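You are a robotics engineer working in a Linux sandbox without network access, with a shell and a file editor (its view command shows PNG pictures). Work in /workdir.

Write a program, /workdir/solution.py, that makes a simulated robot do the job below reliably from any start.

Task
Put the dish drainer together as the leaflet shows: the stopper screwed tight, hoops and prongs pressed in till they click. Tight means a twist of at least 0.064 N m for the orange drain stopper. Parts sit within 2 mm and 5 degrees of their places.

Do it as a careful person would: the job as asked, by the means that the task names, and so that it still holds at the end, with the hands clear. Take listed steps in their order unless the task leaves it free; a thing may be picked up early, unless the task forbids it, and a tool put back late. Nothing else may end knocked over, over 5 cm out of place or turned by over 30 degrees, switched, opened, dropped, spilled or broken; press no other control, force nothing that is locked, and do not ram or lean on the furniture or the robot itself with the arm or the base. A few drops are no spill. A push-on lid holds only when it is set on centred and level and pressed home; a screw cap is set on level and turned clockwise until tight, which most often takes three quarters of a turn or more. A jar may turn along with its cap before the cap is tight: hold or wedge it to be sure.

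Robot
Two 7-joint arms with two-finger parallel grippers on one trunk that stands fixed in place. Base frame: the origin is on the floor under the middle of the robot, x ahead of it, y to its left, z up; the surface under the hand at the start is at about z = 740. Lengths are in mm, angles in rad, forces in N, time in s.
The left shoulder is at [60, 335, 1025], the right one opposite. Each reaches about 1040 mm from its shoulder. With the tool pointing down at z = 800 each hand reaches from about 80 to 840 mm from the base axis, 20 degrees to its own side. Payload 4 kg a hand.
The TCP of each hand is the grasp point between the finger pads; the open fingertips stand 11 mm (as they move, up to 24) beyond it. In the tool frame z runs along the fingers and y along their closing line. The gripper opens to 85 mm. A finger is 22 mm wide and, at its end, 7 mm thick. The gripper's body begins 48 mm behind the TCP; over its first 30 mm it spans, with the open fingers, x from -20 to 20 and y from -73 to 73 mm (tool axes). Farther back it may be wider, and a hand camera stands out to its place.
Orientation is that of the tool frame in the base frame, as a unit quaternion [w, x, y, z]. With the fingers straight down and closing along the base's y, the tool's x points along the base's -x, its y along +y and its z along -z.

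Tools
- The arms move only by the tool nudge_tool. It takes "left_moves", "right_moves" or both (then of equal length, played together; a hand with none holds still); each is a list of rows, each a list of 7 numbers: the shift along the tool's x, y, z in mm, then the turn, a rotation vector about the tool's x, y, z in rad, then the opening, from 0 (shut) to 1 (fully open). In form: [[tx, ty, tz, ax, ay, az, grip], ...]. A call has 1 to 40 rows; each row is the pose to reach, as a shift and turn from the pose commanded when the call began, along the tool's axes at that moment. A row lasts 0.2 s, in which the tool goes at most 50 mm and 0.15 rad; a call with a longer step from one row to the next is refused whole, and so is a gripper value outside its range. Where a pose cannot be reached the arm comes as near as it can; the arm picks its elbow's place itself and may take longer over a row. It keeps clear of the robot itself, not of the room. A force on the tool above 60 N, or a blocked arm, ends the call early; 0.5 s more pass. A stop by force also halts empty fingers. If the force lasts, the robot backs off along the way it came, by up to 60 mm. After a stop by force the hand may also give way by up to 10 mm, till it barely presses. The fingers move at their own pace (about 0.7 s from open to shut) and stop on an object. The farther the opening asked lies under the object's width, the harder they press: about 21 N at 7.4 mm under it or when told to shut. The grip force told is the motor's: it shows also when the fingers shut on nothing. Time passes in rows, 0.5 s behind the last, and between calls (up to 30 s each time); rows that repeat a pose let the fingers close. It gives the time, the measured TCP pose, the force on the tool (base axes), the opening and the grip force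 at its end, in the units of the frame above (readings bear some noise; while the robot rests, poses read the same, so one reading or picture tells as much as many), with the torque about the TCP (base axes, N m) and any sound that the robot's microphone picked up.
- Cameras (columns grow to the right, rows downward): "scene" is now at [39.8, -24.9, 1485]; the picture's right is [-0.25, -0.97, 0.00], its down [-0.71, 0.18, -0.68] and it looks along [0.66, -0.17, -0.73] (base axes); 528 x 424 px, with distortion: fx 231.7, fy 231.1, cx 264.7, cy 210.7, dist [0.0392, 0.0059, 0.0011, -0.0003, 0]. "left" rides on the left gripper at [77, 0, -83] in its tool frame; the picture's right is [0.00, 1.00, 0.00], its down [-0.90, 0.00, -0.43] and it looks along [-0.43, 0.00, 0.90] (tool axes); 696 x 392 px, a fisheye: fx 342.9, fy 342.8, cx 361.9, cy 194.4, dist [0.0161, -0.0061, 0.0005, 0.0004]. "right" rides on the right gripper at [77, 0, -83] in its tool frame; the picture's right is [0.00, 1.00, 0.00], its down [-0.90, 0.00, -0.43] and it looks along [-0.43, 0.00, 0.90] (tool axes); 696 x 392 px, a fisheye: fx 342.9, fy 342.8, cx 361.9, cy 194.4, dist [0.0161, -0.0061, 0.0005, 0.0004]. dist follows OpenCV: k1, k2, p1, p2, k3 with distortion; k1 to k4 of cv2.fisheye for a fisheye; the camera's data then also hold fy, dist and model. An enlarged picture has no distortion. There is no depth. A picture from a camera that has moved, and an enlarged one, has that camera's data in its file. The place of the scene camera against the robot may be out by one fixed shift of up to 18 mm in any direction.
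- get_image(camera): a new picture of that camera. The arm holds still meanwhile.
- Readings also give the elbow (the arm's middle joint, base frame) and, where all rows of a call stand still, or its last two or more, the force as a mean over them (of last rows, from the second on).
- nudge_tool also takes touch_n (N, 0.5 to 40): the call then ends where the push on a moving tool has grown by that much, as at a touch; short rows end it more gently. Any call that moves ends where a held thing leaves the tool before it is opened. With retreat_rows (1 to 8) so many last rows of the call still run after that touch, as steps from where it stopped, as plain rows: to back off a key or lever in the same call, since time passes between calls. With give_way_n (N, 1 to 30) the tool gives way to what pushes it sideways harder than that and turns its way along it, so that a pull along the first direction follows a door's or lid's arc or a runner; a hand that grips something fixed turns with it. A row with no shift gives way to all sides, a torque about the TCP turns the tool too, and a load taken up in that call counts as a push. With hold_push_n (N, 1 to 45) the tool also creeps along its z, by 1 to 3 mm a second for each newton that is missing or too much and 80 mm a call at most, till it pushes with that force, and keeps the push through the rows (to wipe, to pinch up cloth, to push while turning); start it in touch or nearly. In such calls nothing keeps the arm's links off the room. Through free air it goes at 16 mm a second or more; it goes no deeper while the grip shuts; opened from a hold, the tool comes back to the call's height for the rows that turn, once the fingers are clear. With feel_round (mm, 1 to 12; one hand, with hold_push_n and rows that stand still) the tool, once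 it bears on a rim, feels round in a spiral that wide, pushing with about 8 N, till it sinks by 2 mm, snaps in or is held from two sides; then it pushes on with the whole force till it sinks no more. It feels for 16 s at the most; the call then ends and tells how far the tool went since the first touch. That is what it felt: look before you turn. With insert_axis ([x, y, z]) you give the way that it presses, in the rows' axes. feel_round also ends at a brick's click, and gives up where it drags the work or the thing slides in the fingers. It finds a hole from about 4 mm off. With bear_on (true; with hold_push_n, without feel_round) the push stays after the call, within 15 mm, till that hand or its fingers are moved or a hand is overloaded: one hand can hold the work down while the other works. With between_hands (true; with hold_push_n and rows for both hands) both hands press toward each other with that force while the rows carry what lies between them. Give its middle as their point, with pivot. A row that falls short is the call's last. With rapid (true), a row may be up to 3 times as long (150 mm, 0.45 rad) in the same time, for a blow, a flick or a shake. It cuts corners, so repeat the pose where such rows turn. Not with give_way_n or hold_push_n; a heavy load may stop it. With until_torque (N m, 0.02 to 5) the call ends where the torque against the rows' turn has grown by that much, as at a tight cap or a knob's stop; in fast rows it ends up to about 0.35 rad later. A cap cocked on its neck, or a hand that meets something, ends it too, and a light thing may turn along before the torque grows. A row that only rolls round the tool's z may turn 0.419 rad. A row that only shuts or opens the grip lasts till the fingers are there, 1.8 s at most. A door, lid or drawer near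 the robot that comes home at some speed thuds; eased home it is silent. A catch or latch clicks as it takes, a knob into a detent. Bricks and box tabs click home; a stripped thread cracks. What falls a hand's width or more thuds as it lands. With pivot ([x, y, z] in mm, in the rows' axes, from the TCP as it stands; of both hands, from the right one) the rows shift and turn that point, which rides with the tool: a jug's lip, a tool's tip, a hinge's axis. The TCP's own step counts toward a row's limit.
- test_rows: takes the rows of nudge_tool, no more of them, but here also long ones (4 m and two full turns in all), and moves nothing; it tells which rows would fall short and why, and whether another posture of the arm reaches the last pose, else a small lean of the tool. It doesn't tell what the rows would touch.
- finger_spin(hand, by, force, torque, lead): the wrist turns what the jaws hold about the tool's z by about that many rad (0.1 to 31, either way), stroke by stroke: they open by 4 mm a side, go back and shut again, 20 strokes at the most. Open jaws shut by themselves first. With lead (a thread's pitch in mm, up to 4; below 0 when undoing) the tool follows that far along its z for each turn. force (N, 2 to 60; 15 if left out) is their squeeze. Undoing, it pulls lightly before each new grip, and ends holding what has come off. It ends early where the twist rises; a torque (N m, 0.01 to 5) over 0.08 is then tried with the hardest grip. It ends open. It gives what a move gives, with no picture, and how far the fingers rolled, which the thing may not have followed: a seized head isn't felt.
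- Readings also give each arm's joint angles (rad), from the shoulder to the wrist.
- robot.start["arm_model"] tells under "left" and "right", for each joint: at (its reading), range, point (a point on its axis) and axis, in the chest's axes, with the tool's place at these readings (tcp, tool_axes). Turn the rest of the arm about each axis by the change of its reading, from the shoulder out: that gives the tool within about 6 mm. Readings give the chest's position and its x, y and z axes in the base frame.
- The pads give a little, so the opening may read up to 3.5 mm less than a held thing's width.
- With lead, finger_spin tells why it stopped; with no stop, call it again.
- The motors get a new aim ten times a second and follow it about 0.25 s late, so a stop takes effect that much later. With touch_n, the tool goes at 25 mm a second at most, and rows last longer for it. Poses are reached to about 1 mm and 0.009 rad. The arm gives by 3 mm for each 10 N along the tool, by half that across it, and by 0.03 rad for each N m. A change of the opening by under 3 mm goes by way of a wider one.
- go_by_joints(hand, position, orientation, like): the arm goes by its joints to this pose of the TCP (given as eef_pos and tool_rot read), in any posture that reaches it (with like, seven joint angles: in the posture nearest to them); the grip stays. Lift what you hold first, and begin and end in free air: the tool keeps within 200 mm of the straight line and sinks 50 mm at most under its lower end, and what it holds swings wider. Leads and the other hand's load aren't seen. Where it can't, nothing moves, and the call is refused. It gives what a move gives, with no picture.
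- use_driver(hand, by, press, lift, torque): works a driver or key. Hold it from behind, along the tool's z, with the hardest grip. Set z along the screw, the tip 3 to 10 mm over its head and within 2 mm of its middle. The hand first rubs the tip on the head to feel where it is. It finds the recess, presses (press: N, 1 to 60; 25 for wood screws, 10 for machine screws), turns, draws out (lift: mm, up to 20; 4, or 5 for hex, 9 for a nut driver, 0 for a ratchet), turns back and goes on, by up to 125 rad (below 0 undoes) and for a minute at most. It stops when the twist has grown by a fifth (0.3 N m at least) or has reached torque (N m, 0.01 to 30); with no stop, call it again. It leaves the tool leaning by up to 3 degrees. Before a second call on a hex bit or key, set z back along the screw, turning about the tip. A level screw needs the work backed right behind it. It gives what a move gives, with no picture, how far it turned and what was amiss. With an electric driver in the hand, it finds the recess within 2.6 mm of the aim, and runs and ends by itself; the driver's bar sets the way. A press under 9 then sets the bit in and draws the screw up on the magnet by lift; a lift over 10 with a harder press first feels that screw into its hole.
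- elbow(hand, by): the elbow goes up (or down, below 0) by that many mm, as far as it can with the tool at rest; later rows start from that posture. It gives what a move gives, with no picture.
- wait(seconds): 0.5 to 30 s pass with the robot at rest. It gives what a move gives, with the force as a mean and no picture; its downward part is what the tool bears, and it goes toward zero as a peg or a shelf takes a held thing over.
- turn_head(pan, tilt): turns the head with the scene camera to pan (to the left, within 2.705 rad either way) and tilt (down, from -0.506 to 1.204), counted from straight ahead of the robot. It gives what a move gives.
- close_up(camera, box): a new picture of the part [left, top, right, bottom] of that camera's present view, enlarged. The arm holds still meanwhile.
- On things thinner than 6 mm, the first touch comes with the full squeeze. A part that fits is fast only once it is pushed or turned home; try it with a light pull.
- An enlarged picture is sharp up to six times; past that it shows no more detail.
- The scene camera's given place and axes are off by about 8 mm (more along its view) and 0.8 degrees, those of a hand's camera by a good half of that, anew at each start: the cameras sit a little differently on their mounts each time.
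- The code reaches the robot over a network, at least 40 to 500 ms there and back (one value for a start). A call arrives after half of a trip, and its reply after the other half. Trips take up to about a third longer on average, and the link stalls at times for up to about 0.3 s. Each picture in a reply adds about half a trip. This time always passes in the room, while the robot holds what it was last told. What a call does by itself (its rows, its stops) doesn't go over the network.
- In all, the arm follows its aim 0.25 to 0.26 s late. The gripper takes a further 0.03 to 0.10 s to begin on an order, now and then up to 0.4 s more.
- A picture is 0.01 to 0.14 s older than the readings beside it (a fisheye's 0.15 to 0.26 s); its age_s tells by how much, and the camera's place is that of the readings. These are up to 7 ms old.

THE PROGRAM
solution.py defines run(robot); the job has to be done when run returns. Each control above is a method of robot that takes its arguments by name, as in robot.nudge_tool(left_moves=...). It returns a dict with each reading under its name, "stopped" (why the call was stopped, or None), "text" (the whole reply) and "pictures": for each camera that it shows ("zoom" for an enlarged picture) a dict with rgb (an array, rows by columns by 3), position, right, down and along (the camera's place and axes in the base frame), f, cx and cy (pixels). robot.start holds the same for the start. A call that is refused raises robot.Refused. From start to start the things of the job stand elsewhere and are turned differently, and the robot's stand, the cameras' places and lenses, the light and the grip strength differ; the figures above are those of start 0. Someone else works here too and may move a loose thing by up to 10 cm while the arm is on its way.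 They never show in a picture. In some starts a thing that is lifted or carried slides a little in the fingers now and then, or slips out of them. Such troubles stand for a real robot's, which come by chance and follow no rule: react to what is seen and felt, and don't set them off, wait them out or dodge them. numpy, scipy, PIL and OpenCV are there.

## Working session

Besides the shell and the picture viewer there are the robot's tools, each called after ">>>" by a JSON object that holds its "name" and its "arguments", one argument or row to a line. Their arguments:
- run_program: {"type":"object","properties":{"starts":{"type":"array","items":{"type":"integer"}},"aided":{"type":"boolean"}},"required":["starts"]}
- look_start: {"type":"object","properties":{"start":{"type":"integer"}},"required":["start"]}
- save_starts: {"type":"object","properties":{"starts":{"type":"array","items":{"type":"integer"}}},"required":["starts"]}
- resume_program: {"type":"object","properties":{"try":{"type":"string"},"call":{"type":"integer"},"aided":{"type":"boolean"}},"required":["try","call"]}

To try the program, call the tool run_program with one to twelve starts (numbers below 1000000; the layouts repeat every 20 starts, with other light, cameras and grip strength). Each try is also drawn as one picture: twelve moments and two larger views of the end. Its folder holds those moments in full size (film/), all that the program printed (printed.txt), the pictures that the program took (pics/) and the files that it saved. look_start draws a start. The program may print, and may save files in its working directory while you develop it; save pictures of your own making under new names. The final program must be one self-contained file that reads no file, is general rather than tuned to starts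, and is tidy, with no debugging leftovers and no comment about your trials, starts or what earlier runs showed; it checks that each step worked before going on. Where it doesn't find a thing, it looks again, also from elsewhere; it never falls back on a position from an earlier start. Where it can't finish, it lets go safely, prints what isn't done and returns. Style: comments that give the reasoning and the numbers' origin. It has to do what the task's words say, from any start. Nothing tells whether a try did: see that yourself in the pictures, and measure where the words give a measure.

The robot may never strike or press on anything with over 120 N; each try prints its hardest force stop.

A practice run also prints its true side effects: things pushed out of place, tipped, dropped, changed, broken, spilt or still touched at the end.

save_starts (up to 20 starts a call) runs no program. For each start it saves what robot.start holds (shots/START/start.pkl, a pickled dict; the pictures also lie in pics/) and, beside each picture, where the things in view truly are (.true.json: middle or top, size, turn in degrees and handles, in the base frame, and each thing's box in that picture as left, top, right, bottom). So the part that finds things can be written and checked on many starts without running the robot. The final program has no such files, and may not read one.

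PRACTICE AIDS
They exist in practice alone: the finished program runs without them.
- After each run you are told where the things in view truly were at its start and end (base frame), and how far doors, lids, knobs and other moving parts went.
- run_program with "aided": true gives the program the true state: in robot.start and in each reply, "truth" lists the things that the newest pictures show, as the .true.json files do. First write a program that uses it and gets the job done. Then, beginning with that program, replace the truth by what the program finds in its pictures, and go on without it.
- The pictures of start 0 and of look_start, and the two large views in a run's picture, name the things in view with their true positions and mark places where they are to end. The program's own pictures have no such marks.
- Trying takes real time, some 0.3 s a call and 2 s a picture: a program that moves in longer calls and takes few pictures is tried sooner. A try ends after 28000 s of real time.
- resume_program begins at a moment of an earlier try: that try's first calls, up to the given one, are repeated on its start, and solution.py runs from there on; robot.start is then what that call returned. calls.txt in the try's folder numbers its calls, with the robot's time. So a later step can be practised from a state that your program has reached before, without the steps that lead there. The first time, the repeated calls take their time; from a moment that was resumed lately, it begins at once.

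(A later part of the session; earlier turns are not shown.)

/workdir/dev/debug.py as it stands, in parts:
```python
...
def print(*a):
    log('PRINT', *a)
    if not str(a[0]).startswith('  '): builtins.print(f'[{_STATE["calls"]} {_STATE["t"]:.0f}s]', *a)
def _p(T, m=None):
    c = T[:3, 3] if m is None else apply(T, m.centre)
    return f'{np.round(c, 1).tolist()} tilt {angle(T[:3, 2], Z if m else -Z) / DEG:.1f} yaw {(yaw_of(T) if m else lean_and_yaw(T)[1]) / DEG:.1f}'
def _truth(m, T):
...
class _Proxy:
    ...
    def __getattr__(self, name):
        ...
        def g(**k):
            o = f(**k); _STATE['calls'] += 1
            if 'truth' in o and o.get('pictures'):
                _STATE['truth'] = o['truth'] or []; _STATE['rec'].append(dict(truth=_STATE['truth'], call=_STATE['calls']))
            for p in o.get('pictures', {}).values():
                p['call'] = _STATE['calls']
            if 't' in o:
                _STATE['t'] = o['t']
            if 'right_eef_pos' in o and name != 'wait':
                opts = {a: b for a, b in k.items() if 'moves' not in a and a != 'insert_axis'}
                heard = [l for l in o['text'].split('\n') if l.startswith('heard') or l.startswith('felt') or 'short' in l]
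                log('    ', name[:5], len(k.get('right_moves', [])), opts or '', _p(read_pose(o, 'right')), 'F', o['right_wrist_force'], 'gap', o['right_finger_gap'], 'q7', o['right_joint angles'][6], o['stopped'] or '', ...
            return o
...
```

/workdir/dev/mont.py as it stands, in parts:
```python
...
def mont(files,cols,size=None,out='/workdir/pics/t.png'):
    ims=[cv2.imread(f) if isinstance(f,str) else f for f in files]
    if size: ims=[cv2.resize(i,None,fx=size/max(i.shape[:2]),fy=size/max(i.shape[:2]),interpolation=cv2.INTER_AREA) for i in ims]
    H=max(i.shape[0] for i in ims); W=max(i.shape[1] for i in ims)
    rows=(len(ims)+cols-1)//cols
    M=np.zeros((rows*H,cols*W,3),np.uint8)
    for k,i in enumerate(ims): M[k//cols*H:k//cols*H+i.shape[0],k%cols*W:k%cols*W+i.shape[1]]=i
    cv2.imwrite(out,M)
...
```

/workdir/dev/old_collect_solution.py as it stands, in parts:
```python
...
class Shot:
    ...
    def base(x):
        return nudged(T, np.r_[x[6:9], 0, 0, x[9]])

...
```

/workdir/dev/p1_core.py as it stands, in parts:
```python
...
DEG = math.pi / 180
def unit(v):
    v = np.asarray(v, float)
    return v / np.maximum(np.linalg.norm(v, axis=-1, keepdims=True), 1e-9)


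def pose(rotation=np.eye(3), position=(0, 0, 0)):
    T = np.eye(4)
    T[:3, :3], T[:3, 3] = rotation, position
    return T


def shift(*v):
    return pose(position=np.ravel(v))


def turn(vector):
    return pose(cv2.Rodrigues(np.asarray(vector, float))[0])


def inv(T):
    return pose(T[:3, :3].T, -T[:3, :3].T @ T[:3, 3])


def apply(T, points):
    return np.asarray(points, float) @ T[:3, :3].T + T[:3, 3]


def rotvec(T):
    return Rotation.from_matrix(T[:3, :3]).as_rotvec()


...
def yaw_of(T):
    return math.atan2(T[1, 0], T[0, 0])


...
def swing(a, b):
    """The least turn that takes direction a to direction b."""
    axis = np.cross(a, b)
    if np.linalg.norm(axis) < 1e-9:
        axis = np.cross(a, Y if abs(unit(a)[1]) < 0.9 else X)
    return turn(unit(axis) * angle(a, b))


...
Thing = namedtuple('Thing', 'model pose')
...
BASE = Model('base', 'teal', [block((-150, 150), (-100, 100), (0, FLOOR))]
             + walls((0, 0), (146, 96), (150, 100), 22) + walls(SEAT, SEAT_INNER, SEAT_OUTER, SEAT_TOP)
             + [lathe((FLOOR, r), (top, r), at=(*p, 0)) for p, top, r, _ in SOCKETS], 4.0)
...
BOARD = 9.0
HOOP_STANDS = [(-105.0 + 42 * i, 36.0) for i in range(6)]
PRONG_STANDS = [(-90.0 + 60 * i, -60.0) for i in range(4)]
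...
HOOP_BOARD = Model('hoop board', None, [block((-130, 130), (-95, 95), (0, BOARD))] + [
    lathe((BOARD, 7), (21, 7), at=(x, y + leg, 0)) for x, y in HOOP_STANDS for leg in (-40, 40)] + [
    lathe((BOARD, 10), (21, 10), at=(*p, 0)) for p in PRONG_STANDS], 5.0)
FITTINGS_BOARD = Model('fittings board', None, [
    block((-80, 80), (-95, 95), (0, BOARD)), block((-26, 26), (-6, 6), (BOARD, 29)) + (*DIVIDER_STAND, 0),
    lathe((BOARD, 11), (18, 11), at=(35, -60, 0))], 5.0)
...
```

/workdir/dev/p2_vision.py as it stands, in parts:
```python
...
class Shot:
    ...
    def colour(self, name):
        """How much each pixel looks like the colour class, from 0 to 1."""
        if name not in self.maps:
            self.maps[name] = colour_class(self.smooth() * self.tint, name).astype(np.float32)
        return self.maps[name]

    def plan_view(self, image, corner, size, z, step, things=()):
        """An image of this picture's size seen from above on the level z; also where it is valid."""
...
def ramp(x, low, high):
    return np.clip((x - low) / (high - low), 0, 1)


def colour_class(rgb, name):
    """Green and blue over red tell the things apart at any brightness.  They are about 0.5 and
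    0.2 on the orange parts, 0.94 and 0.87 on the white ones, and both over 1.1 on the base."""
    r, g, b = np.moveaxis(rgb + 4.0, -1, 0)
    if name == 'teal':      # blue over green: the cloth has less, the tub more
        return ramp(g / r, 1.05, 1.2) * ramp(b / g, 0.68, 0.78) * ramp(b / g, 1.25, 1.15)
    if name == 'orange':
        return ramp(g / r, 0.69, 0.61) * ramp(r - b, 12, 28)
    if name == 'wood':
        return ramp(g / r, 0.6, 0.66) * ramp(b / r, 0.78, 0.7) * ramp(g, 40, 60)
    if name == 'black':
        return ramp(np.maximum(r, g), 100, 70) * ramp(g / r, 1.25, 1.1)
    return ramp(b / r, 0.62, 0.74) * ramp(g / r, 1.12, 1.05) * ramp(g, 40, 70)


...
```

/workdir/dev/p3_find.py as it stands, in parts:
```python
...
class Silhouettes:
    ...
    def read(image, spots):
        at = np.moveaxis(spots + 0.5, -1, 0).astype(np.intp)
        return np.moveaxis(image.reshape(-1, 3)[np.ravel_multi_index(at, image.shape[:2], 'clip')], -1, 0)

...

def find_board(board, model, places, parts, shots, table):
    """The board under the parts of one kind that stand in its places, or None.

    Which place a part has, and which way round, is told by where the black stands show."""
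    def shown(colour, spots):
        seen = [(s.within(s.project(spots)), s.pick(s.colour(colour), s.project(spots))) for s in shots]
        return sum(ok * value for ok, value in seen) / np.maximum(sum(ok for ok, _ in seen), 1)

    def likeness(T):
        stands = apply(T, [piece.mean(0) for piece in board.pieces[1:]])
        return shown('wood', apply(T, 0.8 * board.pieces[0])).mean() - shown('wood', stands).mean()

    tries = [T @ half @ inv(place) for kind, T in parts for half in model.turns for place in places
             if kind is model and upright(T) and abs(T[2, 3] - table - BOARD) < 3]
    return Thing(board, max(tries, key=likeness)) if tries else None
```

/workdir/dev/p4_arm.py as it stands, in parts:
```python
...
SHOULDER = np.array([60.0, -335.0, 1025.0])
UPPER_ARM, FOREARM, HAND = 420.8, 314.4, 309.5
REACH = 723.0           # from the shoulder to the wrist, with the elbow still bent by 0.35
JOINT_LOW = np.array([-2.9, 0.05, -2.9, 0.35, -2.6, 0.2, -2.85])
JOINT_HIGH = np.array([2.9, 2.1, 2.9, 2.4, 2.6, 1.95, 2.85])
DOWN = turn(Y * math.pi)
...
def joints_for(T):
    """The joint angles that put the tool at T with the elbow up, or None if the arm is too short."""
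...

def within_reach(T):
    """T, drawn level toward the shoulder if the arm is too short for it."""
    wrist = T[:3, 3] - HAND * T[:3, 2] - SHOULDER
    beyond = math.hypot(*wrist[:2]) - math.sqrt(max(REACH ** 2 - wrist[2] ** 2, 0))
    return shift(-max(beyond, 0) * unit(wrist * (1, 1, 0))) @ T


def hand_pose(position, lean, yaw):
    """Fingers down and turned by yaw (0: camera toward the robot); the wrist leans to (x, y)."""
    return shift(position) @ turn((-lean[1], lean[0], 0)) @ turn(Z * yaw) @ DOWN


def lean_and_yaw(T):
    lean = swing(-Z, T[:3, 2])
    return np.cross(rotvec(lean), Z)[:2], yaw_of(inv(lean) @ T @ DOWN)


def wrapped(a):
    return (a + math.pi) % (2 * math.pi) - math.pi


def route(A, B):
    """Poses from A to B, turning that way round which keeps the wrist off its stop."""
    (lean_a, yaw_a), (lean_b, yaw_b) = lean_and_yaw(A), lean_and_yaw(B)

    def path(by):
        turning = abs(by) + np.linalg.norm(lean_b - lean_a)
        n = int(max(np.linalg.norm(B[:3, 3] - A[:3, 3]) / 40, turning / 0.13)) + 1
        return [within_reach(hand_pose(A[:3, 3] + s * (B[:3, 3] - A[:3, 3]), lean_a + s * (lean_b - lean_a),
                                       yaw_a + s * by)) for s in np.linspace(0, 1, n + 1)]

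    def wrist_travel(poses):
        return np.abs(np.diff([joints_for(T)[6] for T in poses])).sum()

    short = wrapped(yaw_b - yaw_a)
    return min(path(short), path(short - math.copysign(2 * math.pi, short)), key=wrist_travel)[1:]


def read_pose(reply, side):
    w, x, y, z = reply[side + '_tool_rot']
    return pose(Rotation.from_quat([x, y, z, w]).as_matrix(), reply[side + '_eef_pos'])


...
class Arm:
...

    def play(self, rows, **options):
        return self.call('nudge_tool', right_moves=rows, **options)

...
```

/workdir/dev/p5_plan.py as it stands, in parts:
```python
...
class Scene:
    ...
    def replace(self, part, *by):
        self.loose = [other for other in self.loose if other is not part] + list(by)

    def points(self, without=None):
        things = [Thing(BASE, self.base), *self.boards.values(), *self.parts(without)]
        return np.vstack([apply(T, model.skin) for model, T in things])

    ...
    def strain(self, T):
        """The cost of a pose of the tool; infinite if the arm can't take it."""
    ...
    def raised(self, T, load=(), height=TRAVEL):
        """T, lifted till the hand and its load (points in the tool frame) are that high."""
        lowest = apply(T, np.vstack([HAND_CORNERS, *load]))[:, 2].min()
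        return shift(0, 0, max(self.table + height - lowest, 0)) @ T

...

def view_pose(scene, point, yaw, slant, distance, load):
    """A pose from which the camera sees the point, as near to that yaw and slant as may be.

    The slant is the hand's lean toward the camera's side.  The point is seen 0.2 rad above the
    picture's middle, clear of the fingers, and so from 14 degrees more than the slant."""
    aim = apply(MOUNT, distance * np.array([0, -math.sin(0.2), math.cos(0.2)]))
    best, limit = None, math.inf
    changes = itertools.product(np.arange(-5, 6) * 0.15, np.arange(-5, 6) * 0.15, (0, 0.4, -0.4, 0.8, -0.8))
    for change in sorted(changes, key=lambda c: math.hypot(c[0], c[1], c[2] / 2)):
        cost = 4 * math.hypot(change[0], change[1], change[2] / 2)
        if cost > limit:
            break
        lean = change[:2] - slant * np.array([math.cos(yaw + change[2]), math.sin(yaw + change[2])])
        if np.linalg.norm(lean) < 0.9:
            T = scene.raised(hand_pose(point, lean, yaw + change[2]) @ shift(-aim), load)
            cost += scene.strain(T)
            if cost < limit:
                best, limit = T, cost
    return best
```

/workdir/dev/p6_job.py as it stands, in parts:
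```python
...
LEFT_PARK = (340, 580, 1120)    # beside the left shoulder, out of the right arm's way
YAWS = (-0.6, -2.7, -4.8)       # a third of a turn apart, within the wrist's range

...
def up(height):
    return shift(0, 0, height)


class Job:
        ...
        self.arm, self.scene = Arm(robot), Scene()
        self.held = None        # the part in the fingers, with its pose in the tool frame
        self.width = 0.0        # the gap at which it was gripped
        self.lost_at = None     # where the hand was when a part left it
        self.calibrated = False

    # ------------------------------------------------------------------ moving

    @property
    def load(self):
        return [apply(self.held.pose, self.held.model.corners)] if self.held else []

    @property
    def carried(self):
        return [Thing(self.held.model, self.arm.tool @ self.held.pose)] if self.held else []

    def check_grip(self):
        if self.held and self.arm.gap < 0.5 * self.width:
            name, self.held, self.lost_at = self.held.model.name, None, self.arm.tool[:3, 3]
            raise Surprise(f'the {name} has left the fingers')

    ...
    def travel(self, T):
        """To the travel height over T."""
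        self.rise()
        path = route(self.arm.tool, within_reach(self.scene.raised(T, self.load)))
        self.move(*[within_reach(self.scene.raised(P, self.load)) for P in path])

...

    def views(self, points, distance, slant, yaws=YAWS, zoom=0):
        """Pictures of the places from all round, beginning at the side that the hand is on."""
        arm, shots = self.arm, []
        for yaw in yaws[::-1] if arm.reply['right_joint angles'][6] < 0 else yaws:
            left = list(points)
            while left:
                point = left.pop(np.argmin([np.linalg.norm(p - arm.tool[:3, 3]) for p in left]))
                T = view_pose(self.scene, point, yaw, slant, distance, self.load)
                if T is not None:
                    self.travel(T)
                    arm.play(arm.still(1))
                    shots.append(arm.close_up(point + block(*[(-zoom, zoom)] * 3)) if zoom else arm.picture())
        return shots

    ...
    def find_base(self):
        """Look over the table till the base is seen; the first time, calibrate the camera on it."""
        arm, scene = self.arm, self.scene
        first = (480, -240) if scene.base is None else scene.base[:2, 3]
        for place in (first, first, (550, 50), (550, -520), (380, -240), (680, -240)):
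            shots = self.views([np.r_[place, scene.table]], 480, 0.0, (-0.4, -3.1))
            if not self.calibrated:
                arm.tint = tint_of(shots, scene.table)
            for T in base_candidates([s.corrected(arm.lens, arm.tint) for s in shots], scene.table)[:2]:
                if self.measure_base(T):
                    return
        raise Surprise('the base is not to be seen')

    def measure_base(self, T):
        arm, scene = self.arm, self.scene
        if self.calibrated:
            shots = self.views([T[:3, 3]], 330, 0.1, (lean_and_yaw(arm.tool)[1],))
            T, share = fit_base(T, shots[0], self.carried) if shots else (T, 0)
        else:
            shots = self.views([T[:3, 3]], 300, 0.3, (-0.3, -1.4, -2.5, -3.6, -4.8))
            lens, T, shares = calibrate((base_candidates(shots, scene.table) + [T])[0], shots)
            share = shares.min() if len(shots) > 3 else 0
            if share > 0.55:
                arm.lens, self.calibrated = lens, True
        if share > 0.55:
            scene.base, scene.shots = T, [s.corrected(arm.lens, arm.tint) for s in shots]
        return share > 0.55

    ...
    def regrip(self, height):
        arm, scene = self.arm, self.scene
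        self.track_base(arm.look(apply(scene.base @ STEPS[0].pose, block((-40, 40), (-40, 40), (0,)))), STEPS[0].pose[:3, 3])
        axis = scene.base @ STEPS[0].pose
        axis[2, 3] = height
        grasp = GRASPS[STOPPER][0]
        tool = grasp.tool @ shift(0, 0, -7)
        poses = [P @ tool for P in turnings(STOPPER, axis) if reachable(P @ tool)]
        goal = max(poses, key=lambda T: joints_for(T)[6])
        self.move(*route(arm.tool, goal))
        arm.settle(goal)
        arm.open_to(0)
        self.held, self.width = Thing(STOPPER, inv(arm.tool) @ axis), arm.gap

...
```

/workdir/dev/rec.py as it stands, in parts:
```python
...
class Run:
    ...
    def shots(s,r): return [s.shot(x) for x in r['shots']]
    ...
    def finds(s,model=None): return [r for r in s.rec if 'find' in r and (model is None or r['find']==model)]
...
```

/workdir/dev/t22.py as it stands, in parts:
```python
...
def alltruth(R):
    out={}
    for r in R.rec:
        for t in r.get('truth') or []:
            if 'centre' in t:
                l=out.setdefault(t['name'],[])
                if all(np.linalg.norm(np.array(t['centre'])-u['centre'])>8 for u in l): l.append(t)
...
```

View /workdir/pics/t.png

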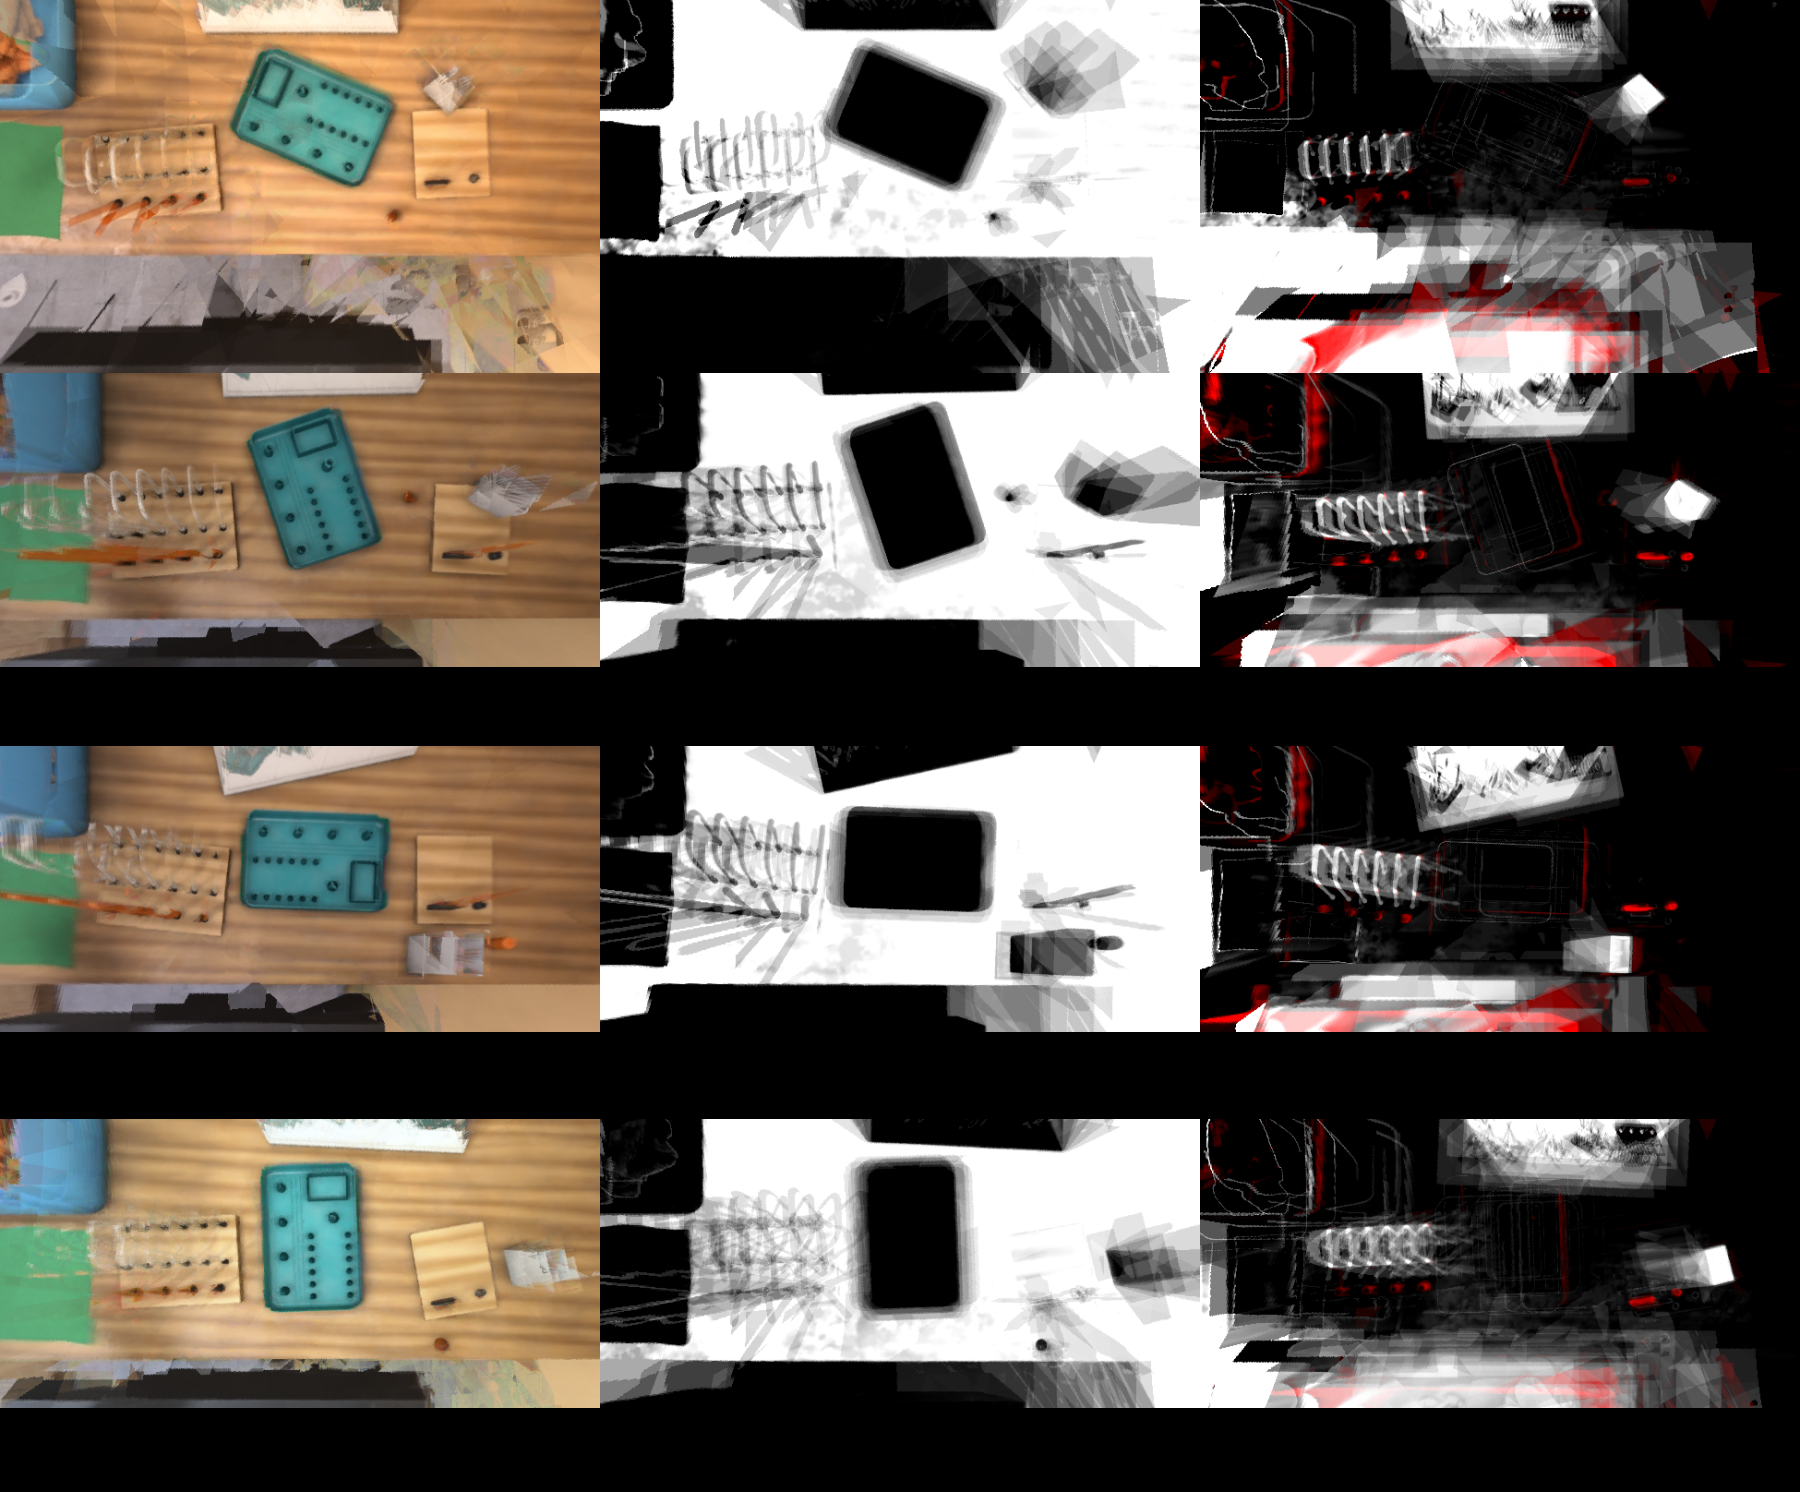

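```bash
cd /workdir; for s in 26 29; do grep nudge runs/013_start$s/log.txt | grep -v 'nudge 1 ' | sed -n '9,40p' | cut -c1-175; echo; done
```

```text
[  23   37.1]      nudge 7  [370.7, -344.1, 1020.9] tilt 9.4 yaw -34.2 F [-0.3, -0.6, 0.6] gap 85.2 q7 2.218  
[  26   40.0]      nudge 6  [495.3, -459.0, 1014.7] tilt 14.5 yaw -35.0 F [-0.6, 0.4, 0.3] gap 85.2 q7 2.4  
[  29   46.6]      nudge 24  [417.5, -519.6, 1014.2] tilt 12.8 yaw 160.1 F [-1.0, -0.5, -0.3] gap 85.2 q7 0.143  
[  30   51.8]      nudge 23  [342.1, -584.7, 1016.4] tilt 11.7 yaw 1.3 F [-0.6, -0.3, -0.1] gap 85.2 q7 -2.171  
[  31   53.7]      nudge 6  [325.7, -595.3, 1016.5] tilt 12.0 yaw -34.6 F [-0.6, 0.2, 0.2] gap 85.2 q7 -2.714  
[  34   59.7]      nudge 20  [380.6, -111.6, 1011.2] tilt 12.9 yaw -34.2 F [0.1, 0.4, -0.2] gap 85.2 q7 -3.063  ['right hand out of reach, approached as far as the arm can: ro
[  37   61.7]      nudge 20  [380.6, -111.6, 1012.0] tilt 12.9 yaw -34.2 F [0.5, -0.4, -0.2] gap 85.2 q7 -3.061  ['right hand out of reach, approached as far as the arm can: r
[  40   63.6]      nudge 21  [380.7, -114.8, 1012.3] tilt 12.9 yaw -34.8 F [-0.8, -0.2, -0.2] gap 85.2 q7 -3.06  ['right hand out of reach, approached as far as the arm can: r
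[  43   65.6]      nudge 20  [382.3, -119.4, 1011.3] tilt 12.9 yaw -35.7 F [-0.2, -0.1, 1.0] gap 85.2 q7 -3.061  ['right hand out of reach, approached as far as the arm can: r
[  46   67.5]      nudge 21  [383.8, -131.5, 1011.4] tilt 12.3 yaw -38.7 F [0.0, 0.2, -0.1] gap 85.2 q7 -3.068  ['right hand out of reach, approached as far as the arm can: ro
[  49   69.4]      nudge 25  [383.4, -132.7, 1011.3] tilt 12.3 yaw -38.7 F [0.4, -0.1, -0.2] gap 85.2 q7 -3.058  ['right hand out of reach, approached as far as the arm can: r
[  50   70.2]      nudge 23  [383.1, -133.9, 1010.1] tilt 12.3 yaw -39.1 F [-0.1, 0.0, -0.1] gap 85.2 q7 -3.061  ['right hand out of reach, approached as far as the arm can: r
[  51   71.1]      nudge 23  [383.9, -134.9, 1010.3] tilt 12.3 yaw -39.1 F [1.0, -0.5, -0.7] gap 85.2 q7 -3.058  ['right hand out of reach, approached as far as the arm can: r
[  52   76.5]      nudge 24  [449.2, -21.6, 1013.2] tilt 10.8 yaw 138.8 F [0.0, -0.2, -0.1] gap 85.2 q7 -0.524  
[  53   79.0]      nudge 9  [468.7, 11.2, 1011.9] tilt 14.5 yaw 84.7 F [0.5, 0.3, 0.1] gap 85.2 q7 -1.48  
[  56   83.6]      nudge 14  [346.5, -480.9, 1012.2] tilt 14.3 yaw 84.8 F [-0.5, 0.0, 0.5] gap 85.2 q7 -0.276  
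[  59   86.1]      nudge 7  [360.2, -533.5, 1010.8] tilt 14.3 yaw 84.9 F [0.6, -0.1, 0.1] gap 85.2 q7 -0.059  ['right hand out of reach, approached as far as the arm can: row 
[  62   88.0]      nudge 7  [366.3, -533.8, 1010.8] tilt 14.2 yaw 84.9 F [-0.9, 0.1, 0.9] gap 85.2 q7 -0.056  ['right hand out of reach, approached as far as the arm can: row 

[  23   38.0]      nudge 7  [355.0, -423.7, 1020.1] tilt 9.3 yaw -34.5 F [0.5, -0.5, 0.0] gap 85.3 q7 2.189  
[  26   40.7]      nudge 5  [480.3, -495.1, 1002.2] tilt 20.5 yaw -34.5 F [0.1, -0.3, -0.2] gap 85.3 q7 2.072  
[  29   47.4]      nudge 24  [402.5, -558.8, 1008.0] tilt 17.5 yaw 159.8 F [0.1, -0.1, -0.3] gap 85.3 q7 -0.045  
[  30   52.9]      nudge 24  [325.3, -621.9, 1010.9] tilt 14.6 yaw -5.3 F [-0.5, 0.1, -0.8] gap 85.3 q7 -2.351  
[  31   54.6]      nudge 5  [311.3, -634.8, 1013.2] tilt 14.7 yaw -34.6 F [-0.7, 0.5, 0.1] gap 85.3 q7 -2.758  
[  34   59.7]      nudge 19  [370.4, -114.9, 1012.6] tilt 14.2 yaw -34.5 F [0.7, 0.3, 0.4] gap 85.3 q7 -3.065  ['right hand out of reach, approached as far as the arm can: row
[  37   61.7]      nudge 20  [370.2, -114.7, 1013.1] tilt 14.2 yaw -34.3 F [-0.3, -0.7, 0.3] gap 85.3 q7 -3.063  ['right hand out of reach, approached as far as the arm can: r
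[  40   63.8]      nudge 21  [370.7, -119.2, 1012.4] tilt 14.2 yaw -35.6 F [1.1, 0.2, 0.1] gap 85.3 q7 -3.063  ['right hand out of reach, approached as far as the arm can: row
[  43   65.8]      nudge 20  [374.1, -128.3, 1012.4] tilt 14.1 yaw -37.0 F [0.0, 0.2, 0.1] gap 85.3 q7 -3.061  ['right hand out of reach, approached as far as the arm can: row
[  46   68.2]      nudge 21  [381.7, -183.0, 1012.0] tilt 11.7 yaw -48.8 F [-0.1, 0.2, -0.5] gap 85.3 q7 -3.06  ['right hand out of reach, approached as far as the arm can: ro
[  49   70.3]      nudge 25  [381.2, -183.7, 1011.8] tilt 11.8 yaw -48.7 F [-0.4, 0.4, -0.9] gap 85.3 q7 -3.056  ['right hand out of reach, approached as far as the arm can: r
[  50   71.2]      nudge 22  [381.9, -184.9, 1011.7] tilt 11.7 yaw -49.2 F [0.1, 0.0, 0.4] gap 85.3 q7 -3.063  ['right hand out of reach, approached as far as the arm can: row
[  51   72.1]      nudge 23  [381.5, -185.3, 1011.7] tilt 11.7 yaw -49.7 F [0.4, -0.2, -0.1] gap 85.3 q7 -3.065  ['right hand out of reach, approached as far as the arm can: r
[  52   72.9]      nudge 24  [381.0, -186.4, 1011.0] tilt 11.7 yaw -49.4 F [0.6, -0.8, -0.7] gap 85.3 q7 -3.06  ['right hand out of reach, approached as far as the arm can: ro
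[  53   78.2]      nudge 23  [441.6, -89.1, 1013.8] tilt 10.8 yaw 124.3 F [-0.1, 0.3, -0.7] gap 85.3 q7 -0.639  
[  54   80.2]      nudge 7  [455.4, -67.2, 1013.2] tilt 14.4 yaw 85.4 F [0.2, 0.2, -0.6] gap 85.3 q7 -1.283  
[  57   84.9]      nudge 14  [335.8, -533.8, 1010.9] tilt 14.1 yaw 84.9 F [0.4, 0.5, -0.6] gap 85.3 q7 -0.096  ['right hand out of reach, approached as far as the arm can: row
[  60   86.8]      nudge 7  [335.4, -534.4, 1011.0] tilt 14.0 yaw 84.8 F [0.5, -0.5, 0.0] gap 85.3 q7 -0.049  ['right hand out of reach, approached as far as the arm can: row 
[  63   88.9]      nudge 7  [345.9, -537.1, 1012.3] tilt 13.4 yaw 84.9 F [-0.2, 0.0, 0.9] gap 85.3 q7 -0.072  ['right hand out of reach, approached as far as the arm can: row 
```

```bash
cd /workdir; grep -h 'short\|out of reach' runs/01[234]_*/log.txt | sed 's/.*\[.right hand/right hand/' | cut -c1-260 | sed 's/[0-9.]\+/N/g' | sort | uniq -c | sort -rn | head; grep -c 'out of reach' runs/01[234]_*/log.txt | grep -v ':0'; grep 'out of reach' runs/01[234]_*/log.txt | grep -v 'q7 -3.0' | cut -c1-420 | sed 's/runs.//; s/log.txt//; s/F \[.*gap//; s/right hand out of reach, approached as far as the arm can//' | head -30
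```

```text
     30 right hand out of reach, approached as far as the arm can: row N (row N: joint N, N at its end (N is at the shoulder); short by N mm and N rad)']
     14 right hand out of reach, approached as far as the arm can: row N (row N: joint N at its end (N is at the shoulder); short by N mm and N rad)']
runs/013_start22/log.txt:4
runs/013_start26/log.txt:10
runs/013_start28/log.txt:3
runs/013_start29/log.txt:12
runs/014_start30/log.txt:10
runs/014_start34/log.txt:5
013_start22/:[  32   58.5]      nudge 24  [339.8, -338.7, 1013.7] tilt 12.3 yaw 90.2  85.4 q7 3.058  [': row 18 (row 18: joint 6, 7 at its end (1 is at the shoulder); short by 8.0 mm and 0.087 rad)']
013_start22/:[  33   59.8]      nudge 24  [339.1, -337.0, 1013.9] tilt 12.3 yaw 90.9  85.4 q7 3.063  [': row 1 (row 1: joint 6, 7 at its end (1 is at the shoulder); short by 12.0 mm and 0.105 rad)']
013_start22/:[  34   60.8]      nudge 23  [338.6, -333.4, 1013.8] tilt 12.2 yaw 91.6  85.4 q7 3.065  [': row 1 (row 1: joint 6, 7 at its end (1 is at the shoulder); short by 14.0 mm and 0.122 rad)']
013_start22/:[  35   61.9]      nudge 24  [337.9, -330.9, 1012.7] tilt 12.5 yaw 92.4  85.4 q7 3.067  [': row 1 (row 1: joint 6, 7 at its end (1 is at the shoulder); short by 12.0 mm and 0.122 rad)']
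013_start26/:[  59   86.1]      nudge 7  [360.2, -533.5, 1010.8] tilt 14.3 yaw 84.9  85.2 q7 -0.059  [': row 2 (row 2: joint 1 at its end (1 is at the shoulder); short by 17.0 mm and 0.0 rad)']
013_start26/:[  62   88.0]      nudge 7  [366.3, -533.8, 1010.8] tilt 14.2 yaw 84.9  85.2 q7 -0.056  [': row 1 (row 1: joint 1 at its end (1 is at the shoulder); short by 28.0 mm and 0.0 rad)']
013_start28/:[  41   62.8]      nudge 7  [588.7, -517.4, 1013.8] tilt 14.4 yaw -154.8  85.1 q7 1.279  [': row 6 (row 6: joint 1, 6 at its end (1 is at the shoulder); short by 5.0 mm and 0.0 rad)']
013_start28/:[  47   67.7]      nudge 21  [419.7, -621.3, 1012.9] tilt 13.9 yaw -157.8  85.1 q7 1.745  [': row 1 (row 1: joint 1 at its end (1 is at the shoulder); short by 4.0 mm and 0.052 rad)']
013_start28/:[  50   69.5]      nudge 21  [422.0, -621.6, 1014.0] tilt 13.7 yaw -158.5  85.1 q7 1.744  [': row 1 (row 1: joint 1 at its end (1 is at the shoulder); short by 3.0 mm and 0.087 rad)']
013_start29/:[  57   84.9]      nudge 14  [335.8, -533.8, 1010.9] tilt 14.1 yaw 84.9  85.3 q7 -0.096  [': row 13 (row 13: joint 1 at its end (1 is at the shoulder); short by 24.0 mm and 0.0 rad)']
013_start29/:[  60   86.8]      nudge 7  [335.4, -534.4, 1011.0] tilt 14.0 yaw 84.8  85.3 q7 -0.049  [': row 1 (row 1: joint 1 at its end (1 is at the shoulder); short by 39.0 mm and 0.0 rad)']
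013_start29/:[  63   88.9]      nudge 7  [345.9, -537.1, 1012.3] tilt 13.4 yaw 84.9  85.3 q7 -0.072  [': row 1 (row 1: joint 1 at its end (1 is at the shoulder); short by 28.0 mm and 0.017 rad)']
014_start30/:[  59   79.5]      nudge 7  [321.0, -533.0, 1012.3] tilt 14.0 yaw 84.7  85.3 q7 0.037  [': row 1 (row 1: joint 1 at its end (1 is at the shoulder); short by 26.0 mm and 0.017 rad)']
014_start30/:[  62   81.2]      nudge 7  [331.4, -536.6, 1013.3] tilt 13.3 yaw 85.3  85.3 q7 0.023  [': row 1 (row 1: joint 1 at its end (1 is at the shoulder); short by 30.0 mm and 0.017 rad)']
014_start34/:[  41   64.7]      nudge 7  [559.6, -547.3, 1012.1] tilt 14.4 yaw -154.8  85.0 q7 1.415  [': row 5 (row 5: joint 1 at its end (1 is at the shoulder); short by 27.0 mm and 0.0 rad)']
014_start34/:[  44   66.9]      nudge 6  [550.8, -555.8, 1012.7] tilt 14.3 yaw -154.3  85.0 q7 1.461  [': row 1 (row 1: joint 1 at its end (1 is at the shoulder); short by 24.0 mm and 0.0 rad)']
014_start34/:[  47   69.2]      nudge 20  [548.8, -559.7, 1012.5] tilt 13.4 yaw -160.6  85.0 q7 1.333  [': row 2 (row 2: joint 1 at its end (1 is at the shoulder); short by 6.0 mm and 0.122 rad)']
014_start34/:[  50   73.5]      nudge 20  [424.0, -572.8, 1014.6] tilt 6.5 yaw 136.1  85.0 q7 0.679  [': row 11 (row 11: joint 1 at its end (1 is at the shoulder); short by 6.0 mm and 0.052 rad)']
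014_start34/:[  53   75.6]      nudge 9  [423.6, -573.4, 1014.6] tilt 6.4 yaw 135.8  85.0 q7 0.625  [': row 1 (row 1: joint 1 at its end (1 is at the shoulder); short by 23.0 mm and 0.105 rad)']
```

```bash
cd /workdir; python3 - <<'EOF'
import pickle
d=pickle.load(open('shots/0/start.pkl','rb'))
for j in d['arm_model']['right']['joints'] if 'joints' in d['arm_model']['right'] else d['arm_model']['right'].items(): print(j)
EOF
```

```text
('at', [-0.17959, 0.30264, -0.77999, 1.55107, 0.2152, 1.37602, 2.52235])
('range', [[-3.05433, 3.05433], [-2.19911, 2.19911], [-3.05433, 3.05433], [0.03491, 2.53073], [-3.05433, 3.05433], [-2.04204, 2.04204], [-3.05433, 3.05433]])
('point', [[60.0, -330.0, -128.4], [59.0, -335.3, 0.0], [119.6, -352.8, 200.8], [177.9, -358.7, 403.0], [341.0, -234.8, 364.1], [425.6, -174.3, 343.6], [425.5, -174.2, 176.2]])
('axis', [[0.0, 0.0, 1.0], [0.1786, 0.9839, 0.0], [-0.2933, 0.0532, -0.9545], [-0.5334, 0.8195, 0.2096], [-0.799, -0.5695, 0.1931], [-0.5804, 0.8143, 0.0001], [-0.0004, -0.0003, 1.0]])
('slides', [False, False, False, False, False, False, False])
('tcp', [425.6, -174.1, 34.1])
('tool_axes', [[-1.0, 0.0, -0.0004], [0.0, 1.0, 0.0003], [0.0004, 0.0003, -1.0]])
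```

```bash
cd /workdir/dev; python3 - <<'EOF'
s=open('p4_arm.py').read()
s=s.replace("JOINT_LOW = np.array([-2.9, 0.05, -2.9, 0.35, -2.6, 0.2, -2.85])\nJOINT_HIGH = np.array([2.9, 2.1, 2.9, 2.4, 2.6, 1.95, 2.85])",
"JOINT_LOW = np.array([-2.0, 0.1, -2.9, 0.35, -2.6, 0.2, -2.85])\nJOINT_HIGH = np.array([2.0, 2.1, 2.9, 2.4, 2.6, 1.95, 2.85])")
a=s.index("def within_reach"); b=s.index("def read_pose")
s=s[:a]+'''def within_reach(T):
    """T, shifted level till the arm is neither stretched out nor folded up.

    With the wrist too near, the upper arm stands upright and joints 1 and 3 wind up."""
    wrist = T[:3, 3] - HAND * T[:3, 2] - SHOULDER
    out = math.hypot(*wrist[:2])
    allowed = np.clip(out, max(285, 170 + 0.57 * wrist[2]), math.sqrt(max(REACH ** 2 - wrist[2] ** 2, 0)))
    return shift((allowed - out) * unit(wrist * (1, 1, 0))) @ T


def hand_pose(position, lean, yaw):
    """Fingers down and turned by yaw (0: camera toward the robot); the wrist leans to (x, y)."""
    return shift(position) @ turn((-lean[1], lean[0], 0)) @ turn(Z * yaw) @ DOWN


def lean_of(T):
    return np.cross(rotvec(swing(-Z, T[:3, 2])), Z)[:2]


def wrapped(a):
    return (a + math.pi) % (2 * math.pi) - math.pi


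def roll_of(T):
    """The angle of the wrist's last joint."""
    return joints_for(within_reach(T))[6]


def route(A, B, roll):
    """Poses from A to B.  The last joint, now at `roll`, turns evenly and so stays off its stops."""
    first, last = roll + wrapped(roll_of(A) - roll), roll_of(B)
    way, leaning = B[:3, 3] - A[:3, 3], lean_of(B) - lean_of(A)
    n = int(max(np.linalg.norm(way) / 36, (abs(last - first) + np.linalg.norm(leaning)) / 0.125)) + 1
    path = []
    for s in np.arange(1, n) / n:
        T = within_reach(hand_pose(A[:3, 3] + s * way, lean_of(A) + s * leaning, 0))
        path.append(T @ turn(Z * (roll_of(T) - first - s * (last - first))))
    return path + [B]


'''+s[b:]
s=s.replace('''    def play(self''','''    @property
    def roll(self):
        return self.reply['right_joint angles'][6]

    def play(self''')
open('p4_arm.py','w').write(s)

s=open('p6_job.py').read()
s=s.replace("YAWS = (-0.6, -2.7, -4.8)       # a third of a turn apart, within the wrist's range","ALL_ROUND = (2.1, 0.0, -2.1)    # angles of the wrist's last joint, a third of a turn apart")
s=s.replace("path = route(self.arm.tool, within_reach(self.scene.raised(T, self.load)))","path = route(self.arm.tool, within_reach(self.scene.raised(T, self.load)), self.arm.roll)")
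s=s.replace("yaws=YAWS, zoom=0","rolls=ALL_ROUND, zoom=0").replace("for yaw in yaws[::-1] if arm.reply['right_joint angles'][6] < 0 else yaws:","for roll in rolls[::-1] if arm.roll < 0 else rolls:")
s=s.replace("view_pose(self.scene, point, yaw, slant","view_pose(self.scene, point, roll, slant")
s=s.replace("(-0.4, -3.1))","(2.3, -0.4))").replace("(lean_and_yaw(arm.tool)[1],)","(np.clip(arm.roll, -2.3, 2.3),)").replace("(-0.3, -1.4, -2.5, -3.6, -4.8)","(2.3, 1.15, 0.0, -1.15, -2.3)")
s=s.replace("route(arm.tool, goal)","route(arm.tool, goal, arm.roll)")
open('p6_job.py','w').write(s)

s=open('p5_plan.py').read()
s=s.replace('''def view_pose(scene, point, yaw, slant, distance, load):
    """A pose from which the camera sees the point, as near to that yaw and slant as may be.
''','''def view_pose(scene, point, roll, slant, distance, load):
    """A pose from which the camera sees the point, as near to that roll and slant as may be.
''')
s=s.replace("    best, limit = None, math.inf\n    changes","    yaw = roll - math.pi + math.atan2(*(point - SHOULDER)[1::-1])\n    best, limit = None, math.inf\n    changes")
s=s.replace('''            cost += scene.strain(T)
            if cost < limit:''','''            cost += scene.strain(T) + np.linalg.norm(within_reach(T) - T) / 30
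            if cost < limit and abs(roll_of(T) - roll) < 1.6:''')
open('p5_plan.py','w').write(s)

d=open('debug.py').read()
d=d.replace("lean_and_yaw(T)[1]","yaw_of(inv(swing(-Z, T[:3, 2])) @ T @ DOWN)")
d=d.replace("'q7', o['right_joint angles'][6],","'q', np.round(o['right_joint angles'], 1).tolist(),")
d=d.replace("o['stopped'] or '', heard or ''","(o['stopped'] or '').replace(' (right hand)', '').replace('; the commanded pose is now the measured one', '').replace('the force on the tool changed by as much as was asked', 'TOUCH')[:150], heard or ''")
open('debug.py','w').write(d)

s=open('p3_find.py').read()
a=s.index("def find_board")
s=s[:a]+'''def consensus(shots, image_of, corner, size, z, step):
    """The mean of the shots' images, seen from above on the level z."""
    views = [s.plan_view(image_of(s), corner, size, z, step) for s in shots]
    return sum(v * valid for v, valid in views) / np.maximum(sum(valid for _, valid in views), 1)


def disc(radius):
    return cv2.getStructuringElement(cv2.MORPH_ELLIPSE, (2 * int(radius) + 1,) * 2)


class Plan:
    """The table from above: where it is bare, and where parts may lie at all."""

    CORNER, SIZE, STEP = np.array([100.0, -1000.0]), (900, 1600), 2.0

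    def __init__(self, shots, table):
        def seen(colour, height):
            return consensus(shots, lambda s: s.colour(colour), self.CORNER, self.SIZE, table + height, self.STEP)

        self.table, self.wood = table, seen('wood', 0)
        # What is neither wood, base nor cloth, and wider than any part, is the leaflet, tub or floor.
        other = (self.wood + seen('green', 0) < 0.3).astype(np.uint8)
        other = cv2.morphologyEx(other, cv2.MORPH_CLOSE, disc(12 / self.STEP))
        self.open = cv2.morphologyEx(other, cv2.MORPH_OPEN, disc(60 / self.STEP)) == 0
        self.stands = cv2.GaussianBlur(seen('black', BOARD + 6) + 0.3 * (1 - seen('wood', BOARD + 2)), (0, 0), 2)
        self.stands *= self.open * (seen('green', 0) < 0.5)

    def at(self, image, points):
        cells = np.clip((points[..., :2] - self.CORNER) / self.STEP + 0.5, 0, np.array(image.shape) - 1)
        return image[tuple(np.moveaxis(cells.astype(int), -1, 0))]

    def find_board(self, board, stands, between, taken):
        """The pose at which the board's black stands show, with wood between them; or None."""
        spots = self.CORNER + self.STEP * np.argwhere(self.stands > 0.4)
        for model, T in taken:
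            spots = spots[(abs(apply(inv(T), np.c_[spots, 0 * spots[:, 0]])) > model.corners.max(0))[:, :2].any(1)]
        if not len(spots):
            return None
        pattern = (np.array(stands + between) - stands[-1]) @ (1, 1j)

        def score(spots, yaws):
            p = (spots @ (1, 1j))[:, None, None] + np.exp(1j * yaws)[:, None] * pattern
            shown = np.minimum(self.at(self.stands, np.stack([p.real, p.imag], -1)), 0.8)
            return shown[..., :len(stands)].mean(-1) - shown[..., len(stands):].mean(-1)

        yaws = np.arange(0, 360, 1.5) * DEG
        scores = np.vstack([score(part, yaws) for part in np.array_split(spots, len(spots) // 300 + 1)])
        spot, yaw = np.unravel_index(scores.argmax(), scores.shape)
        T = shift(*spots[spot], self.table) @ turn(Z * yaws[yaw]) @ shift(*-np.array(stands[-1]), 0)
        return Thing(board, T), scores.max()
'''
open('p3_find.py','w').write(s)
s=open('p2_vision.py').read()
s=s.replace("""    if name == 'orange':""","""    if name == 'green':     # the base and the cloth
        return ramp(g / r, 1.1, 1.25) * ramp(b / g, 1.25, 1.15)
    if name == 'orange':""")
open('p2_vision.py','w').write(s)
EOF
cat > t24.py <<'EOF'
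from t22 import *
HS=[(x,y+l) for x,y in HOOP_STANDS for l in (-40,40)]+PRONG_STANDS
HB=[(x+21,y+l) for x,y in HOOP_STANDS for l in (-40,40)]+[(x+30,y) for x,y in PRONG_STANDS]+[(x,y-22) for x,y in PRONG_STANDS]
FS=[(-55,-60),(-35,-60),(-15,-60),(35,-68),(35,-52),(35,-60)]; FB=[(8,-60),(-75,-60),(60,-60),(-35,-80),(-35,-40),(35,-85),(35,-35),(-105,-60)]
def one(name):
    R=Run(name); r=R.finds()[0]; S=R.shots(r); TR=alltruth(R); base=[x['base'] for x in R.rec if 'base' in x][0]
    t0=time.time(); P=Plan(S,base[2,3]); t1=time.time()
    a,qa=P.find_board(HOOP_BOARD,HS,HB,[Thing(BASE,base)]); b,qb=P.find_board(FITTINGS_BOARD,FS,FB,[Thing(BASE,base),a])
    line=f'{name[-2:]} {t1-t0:.1f}s {time.time()-t1:.1f}s'
    for f,q in((a,qa),(b,qb)):
        t=TR[f.model.name][0]; line+=f' | {q:.2f} {np.linalg.norm(f.pose[:2,3]-t["centre"][:2]):.1f} yaw {wrapped(yaw_of(f.pose)-t["yaw"]*DEG)/DEG:.1f}'
    line+=' open '+str([bool(P.at(P.open,np.array(t['centre']))) for k,l in TR.items() for t in l if 'holder' in k or 'stopper' in k])
    im=np.dstack([P.open*100,np.clip(P.stands,0,1)*255,P.wood*100]).astype(np.uint8)[::-1,::-1]
    return line,np.ascontiguousarray(im)
if __name__=='__main__':
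    names=[os.path.basename(d) for d in sorted(glob.glob('/workdir/runs/01[34]_*'))]
    with Pool(2) as p: out=p.map(one,names)
    for l,_ in out: print(l)
    mont([o[1] for o in out[:12]],3,600)
EOF
export OMP_NUM_THREADS=1 OPENBLAS_NUM_THREADS=1; python3 t24.py
```

```text
20 3.8s 3.3s | 0.33 5.6 yaw -0.5 | 0.51 510.5 yaw 52.0 open [True, True]
21 3.6s 3.2s | 0.39 3.1 yaw 0.5 | 0.52 862.8 yaw 19.0 open [True, True]
22 3.4s 3.3s | 0.49 4.1 yaw 0.5 | 0.56 597.0 yaw -66.0 open [True, True]
23 4.0s 1.8s | 0.28 4.5 yaw -0.5 | 0.47 184.5 yaw -39.5 open [True, True]
24 3.9s 6.4s | 0.48 4.9 yaw 0.0 | 0.51 3.1 yaw 1.0 open [True, True]
25 3.7s 3.2s | 0.44 3.7 yaw -1.0 | 0.64 494.4 yaw 8.0 open [True, True]
26 3.5s 4.0s | 0.64 5.5 yaw -0.5 | 0.69 1.1 yaw 6.0 open [True, True]
27 3.6s 3.0s | 0.44 1.5 yaw -0.5 | 0.61 658.5 yaw -93.0 open [True, True]
28 3.6s 3.6s | 0.45 0.5 yaw 1.0 | 0.60 3.7 yaw 3.5 open [True, True]
29 3.5s 4.4s | 0.52 2.0 yaw 0.0 | 0.67 3.7 yaw 6.0 open [True, True]
30 3.4s 1.9s | 0.42 4.7 yaw 0.0 | 0.62 701.5 yaw -1.0 open [True, True]
31 3.4s 4.9s | 0.37 2.0 yaw 0.5 | 0.65 869.2 yaw -147.5 open [True, True]
32 3.3s 3.1s | 0.40 4.7 yaw -0.5 | 0.59 173.3 yaw -32.5 open [True, True]
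33 3.1s 3.0s | 0.47 2.7 yaw 1.0 | 0.63 2.3 yaw 7.5 open [True, True]
34 3.3s 5.9s | 0.47 0.7 yaw -0.0 | 0.60 364.3 yaw 12.0 open [True, True]
35 3.2s 2.2s | 0.46 2.2 yaw -0.5 | 0.55 686.4 yaw 158.0 open [True, True]
36 3.0s 5.5s | 0.44 4.3 yaw -0.0 | 0.57 2.0 yaw 5.5 open [True, True]
37 3.3s 3.1s | 0.33 3.2 yaw -0.5 | 0.59 690.9 yaw -169.0 open [True, True]
38 3.4s 2.9s | 0.39 5.3 yaw 0.0 | 0.53 2.9 yaw 3.5 open [True, True]
39 3.3s 3.4s | 0.37 2.7 yaw 0.5 | 0.59 976.5 yaw 21.5 open [True, True]
```

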